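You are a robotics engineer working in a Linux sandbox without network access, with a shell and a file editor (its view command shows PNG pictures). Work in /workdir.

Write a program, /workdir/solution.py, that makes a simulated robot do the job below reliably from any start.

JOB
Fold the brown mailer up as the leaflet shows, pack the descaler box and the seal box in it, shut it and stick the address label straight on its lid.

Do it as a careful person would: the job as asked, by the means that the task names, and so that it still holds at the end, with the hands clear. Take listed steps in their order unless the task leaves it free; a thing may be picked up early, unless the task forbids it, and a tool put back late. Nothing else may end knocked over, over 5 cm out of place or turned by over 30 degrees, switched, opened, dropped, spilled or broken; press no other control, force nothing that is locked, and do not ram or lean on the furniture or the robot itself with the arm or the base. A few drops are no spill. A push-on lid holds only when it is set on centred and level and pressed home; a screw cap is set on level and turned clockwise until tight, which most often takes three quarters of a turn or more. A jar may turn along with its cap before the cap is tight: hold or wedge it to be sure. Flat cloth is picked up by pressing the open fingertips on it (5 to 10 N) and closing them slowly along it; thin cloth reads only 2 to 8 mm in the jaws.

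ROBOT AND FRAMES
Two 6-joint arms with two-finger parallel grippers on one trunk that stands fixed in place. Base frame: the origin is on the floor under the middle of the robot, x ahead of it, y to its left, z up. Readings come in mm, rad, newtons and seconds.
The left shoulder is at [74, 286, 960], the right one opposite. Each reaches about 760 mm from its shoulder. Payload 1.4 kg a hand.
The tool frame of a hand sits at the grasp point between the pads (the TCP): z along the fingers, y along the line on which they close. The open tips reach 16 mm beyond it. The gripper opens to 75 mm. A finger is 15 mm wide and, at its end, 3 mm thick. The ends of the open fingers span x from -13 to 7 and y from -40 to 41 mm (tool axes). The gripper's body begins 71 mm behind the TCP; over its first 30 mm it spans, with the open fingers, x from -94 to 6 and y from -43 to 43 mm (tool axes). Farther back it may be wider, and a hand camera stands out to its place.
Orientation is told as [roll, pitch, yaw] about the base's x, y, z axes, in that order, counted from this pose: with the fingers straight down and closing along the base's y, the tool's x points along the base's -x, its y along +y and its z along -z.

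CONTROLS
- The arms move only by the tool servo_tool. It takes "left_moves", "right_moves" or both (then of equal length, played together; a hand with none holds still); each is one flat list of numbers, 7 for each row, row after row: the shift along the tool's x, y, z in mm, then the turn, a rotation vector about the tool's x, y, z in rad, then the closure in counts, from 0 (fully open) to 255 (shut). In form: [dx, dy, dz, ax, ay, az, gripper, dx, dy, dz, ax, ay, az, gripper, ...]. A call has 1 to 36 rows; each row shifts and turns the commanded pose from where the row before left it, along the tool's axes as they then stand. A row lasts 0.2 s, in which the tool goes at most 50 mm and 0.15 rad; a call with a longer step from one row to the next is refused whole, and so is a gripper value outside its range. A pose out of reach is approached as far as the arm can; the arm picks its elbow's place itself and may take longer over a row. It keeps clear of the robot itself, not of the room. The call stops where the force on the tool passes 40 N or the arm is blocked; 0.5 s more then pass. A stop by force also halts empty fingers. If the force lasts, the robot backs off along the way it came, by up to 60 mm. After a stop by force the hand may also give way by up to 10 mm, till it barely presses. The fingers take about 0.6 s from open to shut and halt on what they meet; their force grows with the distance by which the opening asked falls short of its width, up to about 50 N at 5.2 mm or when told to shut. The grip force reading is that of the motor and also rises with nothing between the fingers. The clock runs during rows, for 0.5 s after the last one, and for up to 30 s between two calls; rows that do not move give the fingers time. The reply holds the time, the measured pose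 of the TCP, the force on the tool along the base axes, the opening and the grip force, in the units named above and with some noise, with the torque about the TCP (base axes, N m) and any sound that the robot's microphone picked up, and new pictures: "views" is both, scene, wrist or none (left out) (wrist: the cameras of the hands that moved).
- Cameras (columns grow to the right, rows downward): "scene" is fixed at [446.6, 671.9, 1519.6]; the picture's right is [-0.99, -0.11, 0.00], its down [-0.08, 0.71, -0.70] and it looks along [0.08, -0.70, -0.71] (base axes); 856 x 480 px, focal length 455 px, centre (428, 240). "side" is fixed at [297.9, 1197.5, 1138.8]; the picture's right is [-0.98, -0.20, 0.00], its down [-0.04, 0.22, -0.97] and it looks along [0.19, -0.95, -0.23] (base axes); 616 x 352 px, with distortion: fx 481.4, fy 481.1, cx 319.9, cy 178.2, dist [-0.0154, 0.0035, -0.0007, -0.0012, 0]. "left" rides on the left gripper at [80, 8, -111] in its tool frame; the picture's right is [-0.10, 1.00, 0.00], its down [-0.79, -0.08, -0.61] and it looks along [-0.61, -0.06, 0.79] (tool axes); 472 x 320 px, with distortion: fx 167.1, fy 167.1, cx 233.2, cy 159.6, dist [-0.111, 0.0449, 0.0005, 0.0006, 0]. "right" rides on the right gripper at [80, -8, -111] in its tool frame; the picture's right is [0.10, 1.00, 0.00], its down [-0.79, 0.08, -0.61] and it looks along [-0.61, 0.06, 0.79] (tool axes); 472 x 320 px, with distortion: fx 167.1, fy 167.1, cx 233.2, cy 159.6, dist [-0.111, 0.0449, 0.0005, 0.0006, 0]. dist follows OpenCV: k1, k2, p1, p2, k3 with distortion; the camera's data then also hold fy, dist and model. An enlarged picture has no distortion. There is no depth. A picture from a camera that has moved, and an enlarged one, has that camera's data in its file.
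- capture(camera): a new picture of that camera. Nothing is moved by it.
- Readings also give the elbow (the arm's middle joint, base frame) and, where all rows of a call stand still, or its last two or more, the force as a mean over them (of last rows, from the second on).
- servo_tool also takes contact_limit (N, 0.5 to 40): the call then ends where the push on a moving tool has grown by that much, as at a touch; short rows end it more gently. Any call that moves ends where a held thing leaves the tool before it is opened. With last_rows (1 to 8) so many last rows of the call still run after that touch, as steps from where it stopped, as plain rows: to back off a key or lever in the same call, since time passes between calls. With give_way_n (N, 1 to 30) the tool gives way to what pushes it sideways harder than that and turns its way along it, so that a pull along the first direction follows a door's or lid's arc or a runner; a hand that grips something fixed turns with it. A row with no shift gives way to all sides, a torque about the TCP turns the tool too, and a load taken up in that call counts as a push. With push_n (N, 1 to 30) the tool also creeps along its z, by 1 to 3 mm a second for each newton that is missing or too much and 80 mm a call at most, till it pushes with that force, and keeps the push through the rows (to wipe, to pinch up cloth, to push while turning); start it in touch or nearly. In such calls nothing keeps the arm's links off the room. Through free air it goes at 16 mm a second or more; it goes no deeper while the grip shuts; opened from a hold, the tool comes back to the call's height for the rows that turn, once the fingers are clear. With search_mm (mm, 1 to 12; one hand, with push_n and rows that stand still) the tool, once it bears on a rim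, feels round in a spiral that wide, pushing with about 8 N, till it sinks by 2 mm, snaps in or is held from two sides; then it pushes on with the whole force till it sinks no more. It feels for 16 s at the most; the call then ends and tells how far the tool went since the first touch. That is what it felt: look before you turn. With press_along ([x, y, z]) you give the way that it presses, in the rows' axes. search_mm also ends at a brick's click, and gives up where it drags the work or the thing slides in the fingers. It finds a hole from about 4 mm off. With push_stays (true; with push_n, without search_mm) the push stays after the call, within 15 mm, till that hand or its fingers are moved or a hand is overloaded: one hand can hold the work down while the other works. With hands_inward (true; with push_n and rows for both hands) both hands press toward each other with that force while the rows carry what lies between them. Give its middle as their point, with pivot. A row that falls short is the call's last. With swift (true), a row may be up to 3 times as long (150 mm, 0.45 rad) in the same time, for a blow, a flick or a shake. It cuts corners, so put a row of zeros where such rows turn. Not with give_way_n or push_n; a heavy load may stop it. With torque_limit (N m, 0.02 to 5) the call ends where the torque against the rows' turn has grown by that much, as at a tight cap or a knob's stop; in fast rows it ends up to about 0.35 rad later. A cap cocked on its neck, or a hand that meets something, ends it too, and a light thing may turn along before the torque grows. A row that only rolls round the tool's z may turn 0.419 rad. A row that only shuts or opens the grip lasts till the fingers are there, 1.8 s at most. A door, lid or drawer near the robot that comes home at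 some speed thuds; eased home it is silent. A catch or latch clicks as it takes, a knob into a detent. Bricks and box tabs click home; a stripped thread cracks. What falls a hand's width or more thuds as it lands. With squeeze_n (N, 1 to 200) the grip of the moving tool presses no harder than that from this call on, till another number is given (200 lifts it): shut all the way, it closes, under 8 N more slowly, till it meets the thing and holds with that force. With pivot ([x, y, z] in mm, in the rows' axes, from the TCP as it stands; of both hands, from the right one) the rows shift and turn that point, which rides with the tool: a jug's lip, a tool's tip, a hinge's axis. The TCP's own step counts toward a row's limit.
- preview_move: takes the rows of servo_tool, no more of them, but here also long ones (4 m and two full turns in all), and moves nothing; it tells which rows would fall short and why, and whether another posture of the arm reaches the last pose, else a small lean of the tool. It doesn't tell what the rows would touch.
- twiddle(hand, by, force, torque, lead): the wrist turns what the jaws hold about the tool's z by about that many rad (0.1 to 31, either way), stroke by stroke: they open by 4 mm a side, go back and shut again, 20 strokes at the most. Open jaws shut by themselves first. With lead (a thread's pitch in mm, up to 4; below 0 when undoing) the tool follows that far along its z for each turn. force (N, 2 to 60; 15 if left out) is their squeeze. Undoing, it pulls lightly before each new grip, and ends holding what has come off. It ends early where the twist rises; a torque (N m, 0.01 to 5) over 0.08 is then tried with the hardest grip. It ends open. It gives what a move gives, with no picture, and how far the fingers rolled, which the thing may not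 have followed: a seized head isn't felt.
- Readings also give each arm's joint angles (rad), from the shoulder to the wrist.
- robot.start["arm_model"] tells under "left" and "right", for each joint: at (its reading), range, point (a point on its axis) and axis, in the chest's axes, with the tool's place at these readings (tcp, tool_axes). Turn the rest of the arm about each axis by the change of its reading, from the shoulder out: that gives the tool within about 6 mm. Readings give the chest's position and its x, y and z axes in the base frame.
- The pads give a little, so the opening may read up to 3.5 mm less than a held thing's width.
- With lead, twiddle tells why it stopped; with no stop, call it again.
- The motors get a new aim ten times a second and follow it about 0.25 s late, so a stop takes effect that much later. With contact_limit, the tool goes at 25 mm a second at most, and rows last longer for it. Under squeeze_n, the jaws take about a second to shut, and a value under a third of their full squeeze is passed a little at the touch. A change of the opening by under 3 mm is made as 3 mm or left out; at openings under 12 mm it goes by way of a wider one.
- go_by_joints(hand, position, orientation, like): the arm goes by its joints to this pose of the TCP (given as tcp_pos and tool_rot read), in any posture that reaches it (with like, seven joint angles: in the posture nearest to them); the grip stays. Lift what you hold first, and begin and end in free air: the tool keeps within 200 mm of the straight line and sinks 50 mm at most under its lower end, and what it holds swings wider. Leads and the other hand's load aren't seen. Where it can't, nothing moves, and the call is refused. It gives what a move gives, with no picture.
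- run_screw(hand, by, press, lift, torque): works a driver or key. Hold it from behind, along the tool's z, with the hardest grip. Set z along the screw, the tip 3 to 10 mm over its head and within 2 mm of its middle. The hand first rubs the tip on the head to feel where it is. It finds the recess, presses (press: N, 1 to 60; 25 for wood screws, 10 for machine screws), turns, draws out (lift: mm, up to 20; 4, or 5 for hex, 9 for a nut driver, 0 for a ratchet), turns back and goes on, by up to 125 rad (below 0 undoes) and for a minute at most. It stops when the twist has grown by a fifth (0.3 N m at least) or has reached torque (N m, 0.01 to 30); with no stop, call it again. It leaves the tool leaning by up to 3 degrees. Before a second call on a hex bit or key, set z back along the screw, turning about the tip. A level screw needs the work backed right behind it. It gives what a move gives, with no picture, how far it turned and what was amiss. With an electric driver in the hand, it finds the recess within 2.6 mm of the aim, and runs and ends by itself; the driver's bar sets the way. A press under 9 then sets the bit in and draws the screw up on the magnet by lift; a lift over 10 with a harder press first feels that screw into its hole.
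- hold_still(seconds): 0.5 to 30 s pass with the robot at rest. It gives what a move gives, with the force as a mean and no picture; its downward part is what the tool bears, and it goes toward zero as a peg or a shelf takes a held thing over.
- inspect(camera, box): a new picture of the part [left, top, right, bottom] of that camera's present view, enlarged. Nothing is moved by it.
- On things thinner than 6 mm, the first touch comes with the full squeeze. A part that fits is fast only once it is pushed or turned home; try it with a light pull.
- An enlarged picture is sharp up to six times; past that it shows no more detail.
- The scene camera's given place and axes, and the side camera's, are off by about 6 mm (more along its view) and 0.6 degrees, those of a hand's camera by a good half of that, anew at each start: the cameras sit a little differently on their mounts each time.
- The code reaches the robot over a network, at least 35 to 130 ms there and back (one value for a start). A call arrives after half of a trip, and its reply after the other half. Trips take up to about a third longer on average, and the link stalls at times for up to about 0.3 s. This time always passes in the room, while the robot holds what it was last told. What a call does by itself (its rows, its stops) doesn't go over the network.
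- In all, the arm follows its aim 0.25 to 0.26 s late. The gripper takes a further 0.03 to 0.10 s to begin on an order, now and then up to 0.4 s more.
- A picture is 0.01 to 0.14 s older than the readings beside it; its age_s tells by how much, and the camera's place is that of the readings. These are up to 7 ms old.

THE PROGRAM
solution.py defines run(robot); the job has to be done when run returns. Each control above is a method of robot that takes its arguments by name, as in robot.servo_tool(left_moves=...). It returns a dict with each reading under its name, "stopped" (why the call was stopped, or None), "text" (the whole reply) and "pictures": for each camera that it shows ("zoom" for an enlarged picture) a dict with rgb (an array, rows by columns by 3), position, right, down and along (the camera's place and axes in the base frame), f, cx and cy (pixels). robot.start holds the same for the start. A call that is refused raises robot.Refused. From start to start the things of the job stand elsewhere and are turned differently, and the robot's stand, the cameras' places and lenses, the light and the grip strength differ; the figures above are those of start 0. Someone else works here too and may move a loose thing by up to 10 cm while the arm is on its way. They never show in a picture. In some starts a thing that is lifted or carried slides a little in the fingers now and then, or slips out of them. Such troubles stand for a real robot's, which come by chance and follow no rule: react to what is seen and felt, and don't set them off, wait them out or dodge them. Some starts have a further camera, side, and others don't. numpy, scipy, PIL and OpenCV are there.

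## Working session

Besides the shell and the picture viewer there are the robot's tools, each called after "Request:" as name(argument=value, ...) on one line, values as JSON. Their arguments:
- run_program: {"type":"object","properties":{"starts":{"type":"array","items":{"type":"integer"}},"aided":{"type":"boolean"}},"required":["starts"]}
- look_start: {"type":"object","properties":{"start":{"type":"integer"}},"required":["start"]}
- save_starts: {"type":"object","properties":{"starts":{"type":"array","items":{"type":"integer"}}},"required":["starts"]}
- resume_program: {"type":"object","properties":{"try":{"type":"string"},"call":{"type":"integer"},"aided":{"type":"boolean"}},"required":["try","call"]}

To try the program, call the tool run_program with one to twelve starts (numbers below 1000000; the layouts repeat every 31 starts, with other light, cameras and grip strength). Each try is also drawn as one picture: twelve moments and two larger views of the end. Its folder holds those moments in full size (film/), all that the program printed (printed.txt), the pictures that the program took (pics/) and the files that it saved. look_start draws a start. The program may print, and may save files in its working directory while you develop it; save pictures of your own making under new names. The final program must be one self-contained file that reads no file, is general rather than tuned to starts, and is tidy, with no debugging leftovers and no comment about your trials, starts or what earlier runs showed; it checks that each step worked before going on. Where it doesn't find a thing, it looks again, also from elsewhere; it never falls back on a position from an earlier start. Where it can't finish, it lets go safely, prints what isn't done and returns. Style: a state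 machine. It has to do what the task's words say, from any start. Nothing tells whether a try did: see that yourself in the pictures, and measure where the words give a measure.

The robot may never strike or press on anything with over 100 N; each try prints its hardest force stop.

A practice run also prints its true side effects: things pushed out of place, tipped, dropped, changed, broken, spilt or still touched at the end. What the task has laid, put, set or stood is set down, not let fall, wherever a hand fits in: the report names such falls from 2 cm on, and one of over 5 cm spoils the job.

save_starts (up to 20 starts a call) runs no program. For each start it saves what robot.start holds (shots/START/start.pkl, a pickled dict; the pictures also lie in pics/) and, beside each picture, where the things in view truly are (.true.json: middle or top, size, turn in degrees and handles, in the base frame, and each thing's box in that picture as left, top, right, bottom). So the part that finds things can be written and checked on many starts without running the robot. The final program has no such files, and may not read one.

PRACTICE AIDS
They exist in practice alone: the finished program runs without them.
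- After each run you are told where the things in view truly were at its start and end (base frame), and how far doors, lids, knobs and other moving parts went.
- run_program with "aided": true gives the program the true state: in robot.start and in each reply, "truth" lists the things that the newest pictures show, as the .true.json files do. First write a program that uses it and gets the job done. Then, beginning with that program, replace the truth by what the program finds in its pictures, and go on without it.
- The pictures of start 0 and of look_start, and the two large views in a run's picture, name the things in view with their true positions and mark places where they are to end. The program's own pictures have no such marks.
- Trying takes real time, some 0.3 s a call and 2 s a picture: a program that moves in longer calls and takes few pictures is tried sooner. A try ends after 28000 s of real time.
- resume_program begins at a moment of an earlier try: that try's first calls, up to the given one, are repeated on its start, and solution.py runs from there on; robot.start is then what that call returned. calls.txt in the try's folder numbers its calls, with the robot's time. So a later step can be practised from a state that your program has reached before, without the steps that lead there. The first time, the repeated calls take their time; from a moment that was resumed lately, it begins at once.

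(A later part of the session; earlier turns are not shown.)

```bash
cd /workdir; cat src/mailer.py src/skills.py
```

```text
from geometry import *

# ---------------------------------------------------------------- the mailer
# Its own axes: u to its right, v toward its lid, from the middle of its floor.

CARD = 3.0
WALL = 63.0
HALF_DEPTH, HALF_WIDTH, EAR_HINGE, WING_HINGE = 61.5, 98.3, 94.8, 87.0
LID_HINGE, FLAP_HINGE, FLAP_EDGE, SIDE_EDGE = 124.4, 244.6, 303.0, 230.3
SIGN = {"left": -1, "right": 1}


def symmetric(half):
    return half + [(-u, v) for u, v in half[::-1]]


def panel_table():
    """name: (parent, a point of the hinge, the way in which the panel lies from it, corners)"""
    ear = [(EAR_HINGE, 64.5), (149, 64.5), (153, 68.5), (153, 106), (129, 120), (EAR_HINGE, 122)]
    wing = [(WING_HINGE, 128), (100, 131), (115, 140), (130, 158), (142, 178), (142, 220), (WING_HINGE, 238)]
    panels = {
        "floor": (None, (0, 0), Y, symmetric([(HALF_WIDTH, -HALF_DEPTH), (HALF_WIDTH, HALF_DEPTH)])),
        "front": ("floor", (0, -HALF_DEPTH), -Y, symmetric([(95, -LID_HINGE), (95, -HALF_DEPTH)])),
        "back": ("floor", (0, HALF_DEPTH), Y, symmetric([(95, HALF_DEPTH), (95, LID_HINGE)])),
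        "lid": ("back", (0, LID_HINGE), Y, symmetric([(88, LID_HINGE), (88, FLAP_HINGE)])),
        "flap": ("lid", (0, FLAP_HINGE), Y, symmetric([(83, FLAP_HINGE), (83, 283), (77, 297), (63, FLAP_EDGE)])),
    }
    for side, s in SIGN.items():
        for name, parent, hinge, corners in (
                ("front ear", "front", EAR_HINGE, [(u, -v) for u, v in ear[::-1]]),
                ("back ear", "back", EAR_HINGE, ear),
                ("wing", "lid", WING_HINGE, wing),
                ("outer", "floor", HALF_WIDTH, [(HALF_WIDTH, -63), (161.4, -63), (161.4, 63), (HALF_WIDTH, 63)]),
                ("rim", f"{side} outer", 161.4, [(161.4, -59), (168.2, -59), (168.2, 59), (161.4, 59)]),
                ("inner", f"{side} rim", 168.2, [(168.2, -59), (230, -56), (230, 56), (168.2, 59)])):
            panels[f"{side} {name}"] = parent, (s * hinge, 0), s * X, [(s * u, v) for u, v in corners[::s]]
    return panels


PANELS = panel_table()


def crease_length(panel):
    _, _, outward, corners = PANELS[panel]
    return np.ptp(np.array(corners) @ np.cross(outward, Z)[:2])


def panel_poses(angles):
    """For each panel the turn and shift that take its points from the flat blank to the folded mailer."""
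    poses = {}
    for name, (parent, hinge, outward, _) in PANELS.items():
        turn, shift = poses.get(parent, (np.eye(3), np.zeros(3)))
        fold, pivot = about(np.cross(outward, Z), angles.get(name, 0.0)), vec(*hinge, CARD / 2)
        poses[name] = turn @ fold, shift + turn @ (pivot - fold @ pivot)
    return poses


def blank_outline(step=3.0):
    """Points on the flat blank's upper edge, and the way along the edge (card on the left) at each."""
    lines = [[(11, -124.4), (95, -124.4)], [(95, -122), (129, -120), (153, -106), (153, -68.5)],
             [(168.2, -59), (230, -56), (230, -48)], [(230, -17), (230, 17)], [(230, 48), (230, 56), (168.2, 59)],
             [(153, 68.5), (153, 106), (129, 120), (105, 121.4)], [(115, 140), (130, 158), (142, 178), (142, 220), (90, 237)],
             [(83, 247), (83, 283), (77, 297), (63, 303), (0, 303)]]
    points, ways = [], []
    for line in lines + [[(-u, v) for u, v in line[::-1]] for line in lines]:
        for a, b in zip(line, line[1:]):
            a, b = vec(*a, CARD), vec(*b, CARD)
            count = max(1, int(np.linalg.norm(b - a) / step))
            points += [a + (b - a) * (i + 0.5) / count for i in range(count)]
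            ways += [unit(b - a)] * count
    return np.array(points), np.array(ways)
from seeing import *

# ---------------------------------------------------------------- what both hands know how to do

CREASE_MOMENT = 0.9  # N mm for each mm of a crease's length
U, V = X, Y
OTHER = {"left": "right", "right": "left"}
DETOURS = sorted((vec(aside, -lift, fold, lift - fold, 0, 0) for aside in (0, 0.3, 0.6) for lift in (0, 0.15, 0.3, 0.5, 0.75)
                  for fold in (0, 0.35, -0.3)), key=np.linalg.norm)


def leaning(along_u, along_v, flat_side):
    """Axes of a hand whose fingers point down and by so many degrees along u and v."""
    return tool_axes(vec(np.tan(np.radians(along_u)), np.tan(np.radians(along_v)), -1), flat_side)


def touching(point, axes, direction, gap=0.0, force=0.0, finger=None):
    """The goal in which the foremost part of the fingertips, or of the one on that side, meets a point and pushes."""
    sides = (-1, 1) if finger is None else (np.sign(axes[:, 1] @ finger),)
    corners = np.array([(x, s * (gap / 2 + y), TIP[2]) for x in (-7, 7) for s in sides for y in (0, 3)])
    lead = corners @ axes.T @ direction
    weights = np.exp(lead - lead.max())
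    return Goal(point, axes, gap, weights @ corners / weights.sum(), force * direction)


class Skills:
    def __init__(self, robot):
        self.hands = Hands(robot)
        self.eyes = Eyes(self.hands)
        self.mailer, self.held = None, None
        self.parking = {side: min((vec(-SIGN[side] * heading, 0.0, 1.65, 1.35, np.pi / 2, 0) for heading in (0.8, 1.2, 1.6, 2.0)),
                                  key=lambda joints: self.eyes.share_hidden(arm_spheres(side, joints, OPEN))) for side in SIGN}

    def clearance(self, side, joints, gap, things):
        """The least distance of an arm from the robot, the table, the things on the board and the spheres given."""
        spheres = arm_spheres(side, joints, gap)
        beside_board = np.hypot(np.maximum(spheres[:, 1] - 30, 0), np.maximum(spheres[:, 2] - TABLE - 90, 0))
        return min(gap_to_trunk(spheres), gap_between(spheres, things),
                   (np.minimum(spheres[:, 2] - TABLE, beside_board) - spheres[:, 3]).min())

    def swing(self, side, goal):
        """Takes a hand through free air, by way of the joints, with the least detour that keeps it clear."""
        arm, other = self.hands[side], self.hands[OTHER[side]]
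        things = arm_spheres(other.side, other.joints + other.errors[:6], other.gap)
        if self.mailer:
            things = np.vstack([things, self.mailer.spheres()])
        start, end, share = arm.joints_for(arm.goal), arm.joints_for(goal), np.linspace(0, 1, 13)[:, None]
        gap, best = max(arm.gap, goal.gap), (-np.inf, None)
        for detour in DETOURS:
            path = start + (end - start) * share + np.sin(np.pi * share) * detour * [-SIGN[side], 1, 1, 1, 1, 1]
            path[1:-1] = np.clip(path[1:-1], JOINT_LOW + 0.08, JOINT_HIGH - 0.08)
            gaps = np.array([self.clearance(side, joints + arm.errors[:6], gap, things) for joints in path])
            spare = (gaps - np.minimum(20, np.minimum(gaps[0] + 60 * share, gaps[-1] + 60 * (1 - share))[:, 0] - 3)).min()
            best = max(best, (spare, path), key=lambda pair: pair[0])
            if spare >= 0:
                break
        arm.trim = np.zeros(6)
        count = 2 if abs(end - start).max() < 0.9 else 1
        self.hands.move(speed=240, turn=42, **{side: [arm.goal_at(joints, gap=goal.gap) for joints in best[1][count:-1:count]] + [goal]})

    def park(self, *sides):
        for side in sides:
            self.swing(side, self.hands[side].goal_at(self.parking[side], gap=OPEN))

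    def look(self, doubts=(), drift=8.0):
        views = [self.eyes.scene_view(self.mailer.place(0, 30, 0), 300)] + [self.eyes.hand_view(side) for side in SIGN if abs(self.hands[side].joints - self.parking[side]).max() > 0.2]
        self.mailer, share, sure = fit_mailer(views, self.mailer, dict(doubts), drift)
        if self.held:
            self.note_hold(*self.held[:2])
        return views, share, sure

    def note_hold(self, side, spot):
        """Notes where a spot of the floor, and the mailer's heading, lie in the hand that holds it."""
        position, axes = self.hands[side].pose()
        self.held = side, spot, (self.mailer.place(spot) - position) @ axes, self.mailer.place.axes[:, 0] @ axes

    def follow(self):
        """Takes the mailer's place from the hand that holds it."""
        side, spot, point, heading = self.held
        position, axes = self.hands[side].pose()
        yaw = self.mailer.place.yaw + wrap(np.degrees(np.arctan2(*(axes @ heading)[1::-1])) - self.mailer.place.yaw)
        self.mailer.place = Frame(*(position + axes @ point - about(Z, yaw) @ spot)[:2], yaw)

    def pin(self, side, point, axes, force=14.0, gap=0.0, above=90.0):
        """Presses the fingertips down on a point."""
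        hands, goal = self.hands, touching(point, axes, -Z, gap, force)
        free = goal.but(force=(0, 0, 0))
        self.swing(side, free.shifted(above * unit(Z - axes[:, 2])))
        hands.move(speed=100, **{side: free.shifted(6 * Z)})
        hands.settle(side, within=2)
        hands.move(speed=50, **{side: goal})

    def drag(self, side, target):
        """Draws the mailer along with the hand that pins it."""
        arm, place = self.hands[side], self.mailer.place
        pinned = arm.goal.shifted(target - place.origin)
        self.hands.move(speed=80, **{side: [arm.goal.but(force=-6 * Z), pinned.but(force=2.6 * unit(target - place.origin) - 6 * Z)]})
        self.hands.settle(side, pressed=[Z], within=2)
        self.hands.move(**{side: pinned})
        self.mailer.place = Frame(*target[:2], place.yaw)

    def lift_off(self, side, way=None):
        """Takes the strain off an arm, sideways first, and draws the hand back."""
        arm = self.hands[side]
        free = Goal(*arm.pose(), arm.goal.gap, np.zeros(3)).held_at(arm.goal.at)
        way = 90 * unit(Z - free.axes[:, 2]) if way is None else way
        arm.trim = np.zeros(6)
        self.hands.move(speed=100, **{side: [free.but(force=Z * min(0, arm.goal.force[2]))] * 2 + [free, free.shifted(way)]})

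    def scoop(self, side, panel, edge, axes, degrees, push, gap=OPEN, follow=1.0, curl=0.0):
        """Lifts a panel off the table: the pad of one open finger presses against its edge and rises with it."""
        hands, place = self.hands, self.mailer.place
        _, hinge, outward, _ = PANELS[panel]
        hinge = place(*(vec(*edge) - outward[:2] * ((vec(*edge) - hinge) @ outward[:2])), CARD / 2)
        outward = place.axes @ outward
        lowest = touching(hinge, axes, -Z, gap).at
        at = vec(lowest[0], np.sign(axes[:, 1] @ outward) * gap / 2, TIP[2])
        goal = Goal(place(*edge, max(0, (axes @ (at - lowest))[2])), axes, gap, at)
        beside = goal.shifted(7 * outward)
        self.swing(side, beside.shifted(60 * unit(Z - axes[:, 2])))
        hands.move(speed=100, **{side: beside.shifted(8 * Z)})
        hands.settle(side, within=1.5)
        hands.move(speed=40, **{side: [beside.but(force=-3 * Z), goal.but(force=-3 * Z - push * outward)]})
        self.show("on edge", side)
        lift, crease = CREASE_MOMENT * crease_length(panel) / np.linalg.norm(goal.point - hinge), np.cross(outward, Z)
        path = []
        for angle in np.linspace(0, degrees, 7)[1:]:
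            turn = about(crease, angle)
            point = hinge + turn @ (goal.point - hinge) * (1 - curl * (angle / degrees) ** 2)
            force = turn @ ((1 + lift * min(1, angle / 15)) * Z - push * outward)
            path.append(goal.but(point=point, axes=about(crease, follow * angle) @ axes, force=force))
        hands.move(speed=200, turn=42, **{side: path})
        self.show("scooped", side)
        eased = hands[side].goal.but(force=(0, 0, 0))
        hands.move(speed=60, **{side: [eased, eased.shifted(turn @ (25 * outward + 10 * Z))]})

    def pushing(self, panel, spot, axes, angle, gap=0.0, off=0.0, finger=None):
        """The goal in which the fingertips hold a panel at an angle by a spot on its underside, or stand off from it."""
        _, hinge, outward, _ = PANELS[panel]
        turn, shift = Mailer(self.mailer.place, {**self.mailer.angles, panel: angle}).poses()[panel]
        force = 0.0 if off else CREASE_MOMENT * crease_length(panel) / ((vec(*spot) - hinge) @ outward[:2])
        return touching(turn @ vec(*spot, -off) + shift, axes, turn[:, 2], gap, force, finger)

    def calibration_goals(self, side, count):
        """Postures, as unlike each other as can be, from which the hand's camera sees the blank."""
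        arm, place, choices = self.hands[side], self.mailer.place, []
        dice = np.random.default_rng(0)
        while len(choices) < 150:
            point = place(dice.uniform(-170, 130), dice.uniform(-170, 200), dice.uniform(45, 130))
            axes = rotation(vec(dice.uniform(-0.9, 0.9), dice.uniform(-0.8, 0.3), 0)) @ about(Z, dice.uniform(-150, 150)) @ tool_axes(-Z, -X)
            goal = Goal(point, axes, OPEN)
            eye, look = goal.position + axes @ CAMERA_PLACE[side], axes @ CAMERA_AXES[side][:, 2]
            if look[2] > -0.55 or np.linalg.norm(eye + look * (TABLE - eye[2]) / look[2] - place(0, 50, 0)) > 150:
                continue
            joints = arm.joints_for(goal)
            spheres = arm_spheres(side, joints, OPEN)
            floor = TABLE + np.where(spheres[:, 1] < 90, 115, 35)
            if joint_room(joints) > 0.15 and gap_to_trunk(spheres) > 30 and (spheres[:, 2] - spheres[:, 3] > floor).all():
                choices.append((joints, goal))
        weight = vec(2, 1.5, 1, 1, 1.3, 0.5)
        chosen = [min(choices, key=lambda choice: abs(choice[0][4] - np.pi / 2) + abs(choice[0][5]) - 2 * joint_room(choice[0]))]
        while len(chosen) < count:
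            chosen.append(max(choices, key=lambda choice: min(np.linalg.norm((choice[0] - c[0]) * weight) for c in chosen)))
        return [chosen[0][1]] + [goal for _, goal in sorted(chosen[1:], key=lambda choice: choice[0][5])]

    def calibrate(self):
        hands, eyes = self.hands, self.eyes
        scene = eyes.scene_view(self.mailer.place(0, 70, 0), 330)
        in_scene, score = find_blank(scene.camera)
        place, sightings, mounts = in_scene, [], {}
        self.mailer = Mailer(place)
        for side in SIGN:
            arm, shots = hands[side], []
            goals = self.calibration_goals(side, 11)
            for goal in goals:
                self.swing(side, goal)
                hands.wait()
                camera = eyes.picture(side)
                shots.append((camera, joints_of_picture(arm, camera)))
            self.park(side)
            brightest = shots[0][0].placed(np.zeros(3), np.eye(3))
            brightest.image = np.percentile([camera.image for camera, _ in shots], 75, axis=0)
            mounts[side] = fit_mount(side, brightest)
            if mounts[side] is None:
                raise Trouble(f"the {side} hand's fingers were not seen")
            hidden = hand_mask(in_hand(brightest, side, mounts[side]), OPEN)
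            for camera, joints in shots:
                pivot = arm.pose_at(joints, arm.errors)[0]
                found = locate_camera(true_camera(arm, camera, joints, arm.errors), place, hidden, pivot)
                if found:
                    seen = found[0].placed(place.local(found[0].position), place.axes.T @ found[0].axes)
                    sightings.append((side, joints, place.local(pivot), seen, found[1]))
                    place, misses = fit_arms(hands, sightings, mounts, place)
            if sum(sighting[0] == side for sighting in sightings) < 7 or np.median(misses) > 2.5:
                raise Trouble(f"the {side} arm could not be measured against the blank")
        self.misses = misses
        pivot = in_scene.origin
        rough = np.r_[place.origin - pivot, 0, 0, np.radians(place.yaw - in_scene.yaw)]
        points, ways = blank_outline()
        moved = scene.camera.moved(rough, pivot)
        fit = fit_camera(moved, scene.warmth, place(points), ways @ place.axes.T, place.origin,
                         vec(3, 3, 10, 0.012, 0.012, 0.005), (6, 4, 3, 2), scene.hidden)
        true, given = moved.moved(fit[0], place.origin), eyes.scene
        eyes.scene_error = np.r_[true.position - given.position, rotation_vector(true.axes @ scene.camera.axes.T @ rotation(eyes.scene_error[0][3:]))], given.position
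        self.mailer = Mailer(place)
```

```bash
cd /workdir; cat src/job.py src/dev.py; cat solution.py
```

```text
from skills import *

# ---------------------------------------------------------------- the job

TURNING_SPOT = vec(395, 280, TABLE)
WALL_SPOT = Frame(410, 235, 10)
HOLD_DOWN = 18.0


class Job(Skills):
    def find_blank(self):
        self.park("left", "right")
        place, score = find_blank(self.eyes.scene_view().camera)
        if score < 0.45:
            raise Trouble("the flat mailer was not found")
        self.mailer = Mailer(place)

    def slide_blank(self, target):
        self.pin("left", self.mailer.place(0, 0, CARD), tool_axes(-Z, -X), force=6)
        self.drag("left", target)
        self.lift_off("left")

    def turn_blank(self, yaw, spot, way):
        """The right hand pins the middle of the floor and the left one pushes a spot of the blank's edge round it."""
        hands, place = self.hands, self.mailer.place
        outward = unit((place.origin - SHOULDER["right"]) * [1, 1, 0])
        self.pin("right", place(0, 0, CARD), tool_axes(1.1 * outward - Z, np.cross(outward, Z)), force=6)

        def on_edge(frame, off=0.0, force=0.0):
            point, push = frame(spot - off * way), frame.axes @ way
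            away = (point - SHOULDER["left"]) * [1, 1, 0]
            axes = tool_axes(unit(away) * np.clip((np.linalg.norm(away) - 380) / 350, 0, 1) - Z, -away)
            goal = touching(point, axes, -Z, force=3)
            return goal.shifted(-push * (push @ axes @ (touching(point, axes, push).at - goal.at)), force=goal.force + force * push)

        self.pin("left", on_edge(place, 10).point, on_edge(place, 10).axes, force=3)
        frames = [Frame(*place.origin[:2], angle) for angle in np.linspace(place.yaw, yaw, 2 + int(abs(yaw - place.yaw) / 8))]
        hands.move(speed=80, left=[on_edge(frame, force=3) for frame in frames])
        hands.settle("left", pressed=[Z], within=3)
        self.show("turned", "left", "right")
        self.lift_off("left")
        self.lift_off("right")
        self.mailer.place = frames[-1]

    def place_blank(self):
        if self.mailer.place.yaw < -60:
            self.turn_blank(-48, vec(-205, 57, 0), -V)
            self.look(drift=20)
        self.turn_blank(WALL_SPOT.yaw, vec(83, 265, 0), -U)
        self.look(drift=20)
        self.park("right")
        self.slide_blank(WALL_SPOT.origin)
        self.look(drift=20)

    def wall_pusher(self, panel, across, radius, lean, gap=0.0):
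        """The goals in which a fingertip pushes a wall over; its lean and its distance from the crease go by the angle."""
        def pushing(angle, force=0.0, off=0.0):
            spot = across, PANELS[panel][2][1] * (HALF_DEPTH + radius(angle))
            goal = self.pushing(panel, spot, self.mailer.place.axes @ lean(angle), angle, gap, off, -Z if gap else None)
            return goal.but(force=force * unit(goal.force)) if force else goal

        return pushing

    def crush(self, wall, degrees, **forces):
        """Presses a folded-over wall down till the left fingertip shows that it has come to an angle."""
        arm, (_, hinge, outward, _) = self.hands["left"], PANELS[wall]
        for share in (0.55, 0.8, 0.95) + (1,) * 12:
            self.hands.press(dwell=2, **{**forces, "left": share * forces["left"]})
            tip = self.mailer.place.local(arm.point(arm.goal.at)) - vec(*hinge, CARD)
            angle = np.degrees(np.arctan2(tip[2], tip @ outward))
            self.show(f"press {share} {tip.round()} {angle:.0f}", *forces)
            if angle > degrees - 2:
                return
        raise Trouble(f"the {wall} wall's crease did not give")

    def raise_back_wall(self):
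        hands, place = self.hands, self.mailer.place
        self.swing("left", Goal(place(0, FLAP_EDGE, 90), place.axes @ leaning(0, -5, -U), OPEN))
        self.pin("right", place(0, 2, CARD), place.axes @ leaning(36, 28, -U), force=11)
        hands.move(right=hands["right"].goal.but(force=place.axes @ vec(0, 1.5, -11)))
        self.scoop("left", "back", (0, FLAP_EDGE), place.axes @ leaning(0, -5, -U), 44, 4.5, curl=0.04)
        self.mailer.angles.update(lid=12)
        self.look({"flap": 10, "lid": 15, "back": 5})
        place = self.mailer.place

        def wedge(radius, degrees, askew, lean, force=(0, 0, 0)):
            along, up = polar(degrees)
            return Goal(place(0, HALF_DEPTH + radius * along, radius * up), place.axes @ about(Z, askew) @ leaning(0, -lean, -U), force=place.axes @ force)

        hands.move(left=[wedge(280, 30, 20, 20), wedge(265, 6, 25, 42), wedge(255, 2, 25, 45), wedge(205, 3, 22, 50),
                         wedge(185, 20, 18, 52), wedge(165, 48, 10, 55)])
        hands.move(speed=100, left=[wedge(110, 38, 5, 58), wedge(82, 12, 0, 58)])
        hands.settle("left", within=2)
        hands.move(speed=60, left=[wedge(70, 3, 0, 58, (0, 0, -1)), wedge(50, 3, 0, 58, (0, -2, -1))])
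        pushing = self.wall_pusher("back", 0, lambda angle: np.interp(angle, (100, 130), (52, 60)),
                                   lambda angle: leaning(0, -np.interp(angle, (110, 135, 150), (58, 46, 22)), -U))
        for angle, force in ((20, 4), (45, 4), (75, 4), (100, 5), (120, 7), (135, 9)):
            hands.track("left", [pushing(angle, force)])
            self.show(f"push {angle}", "left")
        hands.press(left=place.axes @ vec(0, -2.5, -9))
        self.lift_off("right", place.axes @ vec(-20, -130, 70))
        self.park("right")
        self.show("unpinned", "left")
        hands.move(left=hands["left"].goal.but(axes=pushing(150).axes))
        self.crush("back", 163, left=place.axes @ vec(0, -7.5, -30))
        hands.move(speed=100, left=[pushing(150, 10), pushing(135, 3)] + [pushing(angle, off=2) for angle in (115, 90, 70)])
        self.lift_off("left", place.axes @ vec(0, 75, 0))
        self.mailer.angles.update({"back": 88, "lid": -15, "left back ear": -30, "right back ear": -30})
        self.mailer.place = place.moved(*-15 * place.axes[:2, 1], 0)
        self.look({"back": 15, "lid": 20, "flap": 10, "left back ear": 20, "right back ear": 20}, 15)

    def raise_front_wall(self):
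        hands, place = self.hands, self.mailer.place
        axes, flap = place.axes, self.mailer.poses()["flap"][0]
        grip = self.mailer.gripping("flap", (0, 268), 0.5 * U, 50)
        self.swing("left", grip.shifted(75 * flap[:, 1]))
        hands.settle("left", within=2)
        hands.move(left=grip)
        self.close_on("left", grip, squeeze=25)
        shift = vec(0, 295 - place.origin[1], 0)
        self.mailer.place = place = place.moved(*shift[:2], 0)
        down = grip.shifted(shift, gap=0)
        hands.move(speed=80, left=[grip.shifted(10 * Z, gap=0), down.turned(place(-120, 0, 0), about(axes[:, 1], -10)).shifted(6 * Z)])
        hands.settle("left", within=3)
        self.show("lifted", "left")

        def wedge(v):
            return touching(place(-24, v, 1), axes @ leaning(8, 58, -U), -Z, OPEN)

        self.swing("right", wedge(-145).shifted(70 * Z))
        hands.move(right=wedge(-142).shifted(2 * Z))
        hands.settle("right", within=2)
        hands.move(speed=60, right=wedge(-102).but(force=axes @ vec(0, 1, -1)))
        self.show("under", "right")
        hands.move(speed=60, left=down)
        hands.move(dwell=3, left=down.but(gap=50))
        hands.move(left=down.shifted(70 * flap[:, 1], gap=50))
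        self.look({"front": 10, "back": 5, "lid": 5}, 15)
        place = self.mailer.place
        self.pin("left", place(28, 13, CARD), place.axes @ leaning(0, 4, -U), force=18, above=150)
        self.show("pinned", "left", "right")

        lifting = self.wall_pusher("front", -24, lambda angle: 50, lambda angle: leaning(np.interp(angle, (40, 120), (8, 32)), 58, -U), OPEN)
        for angle in (25, 45, 65, 85, 102):
            hands.track("right", [lifting(angle, 3.6 + angle / 60)])
            self.show(f"lift {angle}", "right")
        pushing = self.wall_pusher("front", -24, lambda angle: 53,
                                   lambda angle: leaning(np.interp(angle, (40, 120), (8, 32)), np.interp(angle, (70, 130), (58, 45)), -U))
        back = -45 * pushing(50).axes[:, 2]
        hands["right"].trim = np.zeros(6)
        hands.move(right=[lifting(75, 2), lifting(50, off=3), lifting(50, off=3).shifted(back)])
        hands.move(dwell=2, right=pushing(50, off=3).shifted(back))
        hands.move(right=pushing(50, off=6))
        hands.settle("right", within=2)
        self.show("again", "right")
        for angle, force in ((70, 2), (90, 4), (110, 5.5), (130, 6.5), (140, 9)):
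            hands.track("right", [pushing(angle, force)])
            self.show(f"push {angle}", "right")
        hands.press(right=place.axes @ vec(0, 2, -9))
        self.lift_off("left", 60 * Z)
        pressing = self.wall_pusher("front", 40, lambda angle: 57, lambda angle: leaning(0, 0, -U))
        hands.move(left=pressing(137, off=10))
        hands.settle("left", within=1.5)
        hands.move(speed=60, left=pressing(139).but(force=-5 * Z))
        self.crush("front", 158, left=place.axes @ vec(0, 5, -25), right=place.axes @ vec(0, 2, -9))
        hands.move(speed=100, left=[pressing(150, 6), pressing(135, off=10)], right=[pushing(150), pushing(136).but(force=place.axes @ vec(0, 1, -5))])
        hands.move(left=pressing(135, off=10).shifted(120 * Z + 30 * place.axes[:, 1]))
        hands.move(speed=80, right=[pushing(angle, off=2) for angle in (130, 110, 90, 75)])
        self.lift_off("right", place.axes @ vec(-20, -30, 90))
        self.mailer.angles.update({"front": 85, "left front ear": -10, "right front ear": -10})
        self.look({"front": 15, "back": 10, "lid": 10, "left front ear": 15, "right front ear": 15}, 15)

    def close_on(self, side, goal, least=1.2, squeeze=40):
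        self.hands.move(dwell=5, options={"squeeze_n": squeeze}, **{side: goal.but(gap=0)})
        if self.hands[side].gap < least:
            raise Trouble(f"the {side} hand closed on nothing")

    def grip_wall(self, side, panel, spot, skew):
        """Takes a standing wall between the fingers, which come down along it."""
        hands, goal = self.hands, self.mailer.gripping(panel, spot, skew, 36)
        up = self.mailer.poses()[panel][0] @ PANELS[panel][2]
        self.swing(side, goal.shifted(85 * up))
        hands.move(speed=100, **{side: goal.shifted(48 * up)})
        hands.settle(side, within=1.5)
        hands.move(speed=80, **{side: goal})
        hands.settle(side, within=1.5)
        self.close_on(side, goal)

    def bend(self, side, panel, degrees):
        """Folds the panel that a hand holds to an angle."""
        goal, (_, hinge, outward, _) = self.hands[side].goal, PANELS[panel]
        centre, crease = self.mailer.point(panel, *hinge), self.mailer.poses()[panel][0] @ np.cross(outward, Z)
        self.hands.move(speed=60, **{side: [goal.turned(centre, about(crease, (degrees - self.mailer.angles[panel]) * t)) for t in (0.5, 1)]})
        self.mailer.angles[panel] = degrees

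    def carry(self, side, target, lift=5.0, helped=False):
        """The hand that holds the mailer lifts it a little and sets it down in another place; the other may go along."""
        hands, place = self.hands, self.mailer.place
        goals = {side: hands[side].goal.but(force=(0, 0, 0))}
        if helped:
            goals[OTHER[side]] = hands[OTHER[side]].goal
        shift, turn = target.origin - place.origin, target.yaw - place.yaw
        places = [place.moved(*shift[:2] * t, turn * t).raised(lift) for t in np.linspace(0, 1, 2 + int(abs(turn) / 15))]
        self.mailer.place = target
        hands.move(speed=100, turn=30, **{hand: [goal.carried(place, there) for there in places] for hand, goal in goals.items()})
        hands.settle(side, within=1.5)
        goals[side] = goals[side].but(force=-HOLD_DOWN * Z)
        hands.move(speed=40, **{hand: goal.carried(place, target) for hand, goal in goals.items()})

    def fold_ear(self, side, ear, leans, most=140):
        hands = self.hands
        wall, _, outward, _ = PANELS[ear]
        s, spot = outward[0], (139 * outward[0], 90 * PANELS[wall][2][1])

        def pushing(angle, off=0.0):
            inward, backward, facing = (np.interp(angle, (20, 90), pair) for pair in zip(*leans))
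            axes = leaning(-s * inward, backward, about(Z, -s * facing) @ -V)
            return self.pushing(ear, spot, self.mailer.place.axes @ axes, angle, off=off)

        self.follow()
        ready = pushing(self.mailer.angles[ear], 30)
        self.swing(side, ready.shifted(self.mailer.place.axes @ outward * 60 + 40 * Z))
        hands.move(speed=100, **{side: ready})
        hands.settle(side, within=2)
        self.show("ready", side)
        for angles in ((15, 30), (45, 60, 75), (90, 105), (120, most - 8), (most,)):
            self.follow()
            self.mailer.angles[wall] += np.clip(90 - self.mailer.angles[wall], 0, 2)
            hands.move(speed=60, **{side: [pushing(angle) for angle in angles]})
            hands[side].correct(gain=0.5)
            self.show(f"ear {angles[-1]}", side)
        hands.move(speed=80, **{side: [pushing(angle, 2) for angle in (most - 15, 105, 85)]})
        self.lift_off(side, -70 * hands[side].goal.axes[:, 2])
        self.mailer.angles[ear] = 0.54 * most

    def raise_side(self, side, target, meanwhile=None):
        """Scoops up a side's inner wall, grips it, and draws the outer wall up by it while the mailer slides to the target."""
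        hands, holder, s = self.hands, OTHER[side], SIGN[side]
        self.follow()
        down, place, skew, inner = hands[holder].goal, self.mailer.place, 0.65 * V, f"{side} inner"

        def folded(outer, rolled):
            return self.mailer.folded({f"{side} outer": outer, f"{side} rim": rolled / 2, inner: rolled / 2})

        outward, axes = s * place.axes[:, 0], folded(8, 54).gripping(inner, (0, 0), skew).axes

        def on_edge(angle, gap, off=0.0):
            along, up = polar(angle)
            force = min(1.6, angle / 15) * (along * Z - up * outward) - 1.5 * along * (along * outward + up * Z)
            return Goal(place(s * (164 + (66 + off) * along), -8, 14 - 4 * up + 66 * up), axes, gap,
                        vec(0, np.sign(axes[:, 1] @ outward) * gap / 2, 6), 0 * Z if off else force)

        self.swing(side, on_edge(0, 60, 14).shifted(60 * Z))
        lifted = place.raised(8, vec(-230 * s, 0, 0), about(V, -1.5 * s))
        hands.move(speed=80, **{side: on_edge(0, 60, 14), holder: down.carried(place, lifted, force=Z)})
        hands.settle(side, within=2)
        self.show("beside", side, holder)
        hands.move(speed=40, **{side: [on_edge(0, 60), on_edge(14, 60)]})
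        self.show("on edge", side, holder)
        hands.move(speed=60, **{side: on_edge(30, 60), holder: down})
        for angle, gap in ((30, 60), (45, 50), (60, 40), (68, 30)):
            hands.track(side, [on_edge(angle, gap)])
            self.show(f"scooped {angle}", side, holder)

        def pulling(outer, rolled, gap=0.0, force=0.0):
            state = folded(outer, rolled)
            return state.gripping(inner, (214 * s, -8), skew, gap).but(force=force * state.poses()[f"{side} outer"][0][:, 2])

        self.follow()
        hands.track(side, [pulling(5, 57, 26)])
        hands.settle(side, within=2)
        self.show("round", side)
        self.close_on(side, pulling(5, 57))
        self.show("gripped", side)
        hands[side].trim = np.zeros(6)
        hands.move(speed=60, **{side: [pulling(20, 48, force=1.5), pulling(35, 38, force=2)]})
        self.show("pulled", side, holder)
        self.carry(holder, target, helped=True)
        self.show("carried", side, holder)
        for outer, rolled in ((55, 25), (75, 12), (88, 2), (96, -4)):
            self.follow()
            hands.move(speed=60, **{side: pulling(outer, rolled, force=1.5 + outer / 60)})
            turn = folded(outer, rolled).poses()[f"{side} outer"][0]
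            hands[side].correct([turn[:, 0], turn[:, 1]], gain=0.6)
            self.show(f"outer {outer}", side, holder)
        if meanwhile:
            meanwhile()
        hands[side].trim = np.zeros(6)
        hands.move(speed=80, **{side: [pulling(75, 12, force=1), pulling(55, 25)]})
        hands.move(dwell=2, **{side: pulling(55, 25, 40)})
        hands.move(**{side: pulling(55, 25, 40).shifted(50 * Z)})
        self.mailer = folded(48, 22)

    def straddling(self, side, inner, outer, force=(0, 0)):
        """The goal with the fingers across a side wall; each tip, and the force, is given outward and upward."""
        s, place = SIGN[side], self.mailer.place
        span = np.subtract(outer, inner)
        axes = place.axes @ about(V, s * np.degrees(np.arctan2(-span[1], span[0]))) @ leaning(0, 33, -V)
        gap = np.linalg.norm(span)
        at = TIP - Y * gap / 2 * np.sign(axes[:, 1] @ place.axes[:, 0] * s)
        return Goal(place(s * inner[0], 4, inner[1]), axes, gap, at, place.axes @ vec(s * force[0], 0, force[1]))

    def hold_back_wall(self):
        """The left hand takes the back wall by its end, together with the flat ear, and stands it up."""
        hands = self.hands

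        def gripping(angle, tilt, gap):
            turn = self.mailer.folded({"back": tilt}).poses()["back"][0]
            return Goal(self.mailer.folded({"back": angle}).point("back", -118, 84), turn @ tool_axes(0.55 * U - V, U), gap)

        angle = self.mailer.angles["back"]
        tilt = max(angle + 5, 72)
        goal = gripping(angle, tilt, 40)
        way = -goal.axes[:, 2]
        self.swing("left", goal.shifted(90 * way))
        hands.move(speed=100, left=goal.shifted(60 * way))
        hands.settle("left", within=1.5)
        hands.move(speed=60, left=goal)
        hands.settle("left", within=1.5)
        self.show("round back", "left")
        self.close_on("left", gripping(angle + 3, tilt, 0))
        self.show("closed", "left")
        hands.move(speed=40, left=gripping(89, 89, 0).but(force=-HOLD_DOWN * Z))
        hands.settle("left", pressed=[Z])
        self.mailer.angles.update(back=89, lid=-8)
        self.note_hold("left", vec(-EAR_HINGE, HALF_DEPTH, 0))
"""experiment helpers: a spying robot, checkpoints for resume, dry runs"""
import pickle,glob,os,sys,traceback,json
from job import *
np.set_printoptions(precision=1,suppress=True,linewidth=200)
SHORT={'front wall':'F','back wall':'B','right front ear':'rfe','left front ear':'lfe','right back ear':'rbe','left back ear':'lbe','right outer wall':'RO','left outer wall':'LO','right wall top':'RT','left wall top':'LT','right inner wall':'RI','left inner wall':'LI','lid':'LID','tuck flap':'TF','right lid wing':'rw','left lid wing':'lw'}
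KNOWN={'stopped','text','time_s','pictures','truth','chest position','chest axes'}
class Spy:
    def __init__(s,robot): s.robot=robot;s.start=dict(robot.start);s.start['pictures']={'scene':pickle.load(open('/workdir/shots/0/start.pkl','rb'))['pictures']['scene'],**robot.start.get('pictures',{})};s.n=0;s.truth=robot.start.get('truth');s.Refused=robot.Refused;s.last=robot.start;s.log=[];s.known={}
    def __getattr__(s,name):
        def call(**k):
            r=getattr(s.robot,name)(**k);s.n+=1
            if r.get('truth'): s.truth=r['truth'];s.known.update(s.things())
            if 'left_tcp_pos' in r:
                s.last=r;extra={k:v for k,v in r.items() if k not in KNOWN and not k.startswith(('left_','right_')) and 'joints allow' not in k}
                if extra: print('   #%d extra'%s.n,extra)
            s.log.append((s.n,name,s.angles(),r.get('time_s')))
            return r
        return call
    def things(s):
        t=s.truth;t=t['things'] if isinstance(t,dict) else t
        return {x['name']:x for x in t or []}
    def angles(s):
        now=s.things();th={**s.known,**now};m=th.get('brown mailer',{})
        return '%s y%d%s '%(','.join(str(int(v)) for v in m.get('centre',[])),m.get('yaw',0),' t%d'%m['tilt'] if m.get('tilt') else '')+' '.join('%s%s%d'%(SHORT.get(n[13:],n[13:]),'=' if n in now else '?',t['now']) for n,t in sorted(th.items()) if 'now' in t and abs(t['now'])>=1)
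class Dev(Job):
    dry=False
    def __init__(s,robot):
        s.spy=Spy(robot);Job.__init__(s,s.spy)
    def show(s,tag,*sides):
        o='#%d %s'%(s.spy.n,tag);f=lambda v:','.join('%.0f'%x for x in v)
        for h in sides:
            a=s.hands[h];M=s.mailer.place.axes if s.mailer else np.eye(3);o+=' |%s e%s F%s'%(h[0],f(-a.miss()[:3]@M),f(a.push()@M))+(' g%.1f'%a.gap if abs(a.gap-a.goal.gap)>1.5 else '')
        print(o,'|',s.spy.angles())
    def seen(s,tag=''):
        m=s.mailer;print('   seen',tag,m.place.origin[:2],'%.1f'%m.place.yaw,' '.join('%s=%.0f'%(''.join(w[0] for w in n.split()) if ' ' in n else n,a) for n,a in m.angles.items() if abs(a)>=1))
    def look(s,*a,tag='',**k):
        if s.dry: return
        views,share,sure=Job.look(s,*a,**k);s.seen(tag+' q%.2f'%share+''.join(' ~%.0f'%v for v in sure.values()));s.overlay(views,'v');return views,share,sure
    def checkpoint(s,name):
        if s.dry: return
        st={k:v for k,v in vars(s).items() if k not in('spy','hands','eyes')}
        pickle.dump((s.spy.n,st,s.hands.arms,{k:v for k,v in vars(s.eyes).items() if k not in('hands','robot')}),open('cp_%s.pkl'%name,'wb'));print('checkpoint',name,'call',s.spy.n)
    def restore(s,run,name):
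        s.spy.n,st,s.hands.arms,ey=pickle.load(open(glob.glob('/workdir/runs/%s*/cp_%s.pkl'%(run,name))[0],'rb'));st.pop('dry',0);st.pop('touching',0);vars(s).update(st);vars(s.eyes).update(ey)
        if s.dry: s.spy.robot.set(s.hands.arms)
    def snap(s,cam='scene',centre=None,half=220):
        if s.dry: return
        if cam in SIGN: return s.eyes.picture(cam)
        c=s.eyes.scene if cam=='scene' else s.cams.get(cam) or Camera(pickle.load(open('/workdir/shots/0/start.pkl','rb'))['pictures']['side'])
        P=s.mailer.place(0,0,50) if centre is None else centre;x,y=c.project(P);h=half/((P-c.position)@c.axes[:,2])*c.focal[0];H,W=c.image.shape[:2]
        s.spy.inspect(camera=cam,box=[int(max(0,x-h*1.3)),int(max(0,y-h)),int(min(W,x+h*1.3)),int(min(H,y+h))])
    def overlay(s,views,name):
        for i,v in enumerate(views):
            im=np.ascontiguousarray(np.uint8(v.camera.image[...,::-1]));k=2 if im.shape[1]<500 else 1;im=cv2.resize(im,None,fx=k,fy=k)
            for p in v.camera.project(s.mailer.edges()[0][::2]): cv2.circle(im,tuple(int(x) for x in np.clip((p+.5)*k,-9,5000)),0,(0,0,255),-1)
            cv2.imwrite('ov_%04d_%s%d.png'%(s.spy.n,name,i),im)
def experiment(f):
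    def run(robot):
        d=Dev(robot);d.dry=getattr(robot,'dry',False) is True
        d.cams={k:Camera(v) for k,v in robot.start.get('pictures',{}).items() if k in('scene','side')}
        try: f(d)
        except Trouble as e:
            print('TROUBLE',e,[l.strip()[-60:] for l in traceback.format_exc().split('\n') if 'File' in l][1:-2])
            d.show('trouble','left','right');d.snap()
        finally:
            if not d.dry: pickle.dump(d.spy.log,open('log.pkl','wb'))
    return run
import sys; sys.path.insert(0,'/workdir/src')
from dev import *
@experiment
def run(d):
    d.restore('057_start0','B');H=d.hands
    d.touching=('front','flap','lid')
    d.raise_front_wall();d.show('F');d.checkpoint('F')
```

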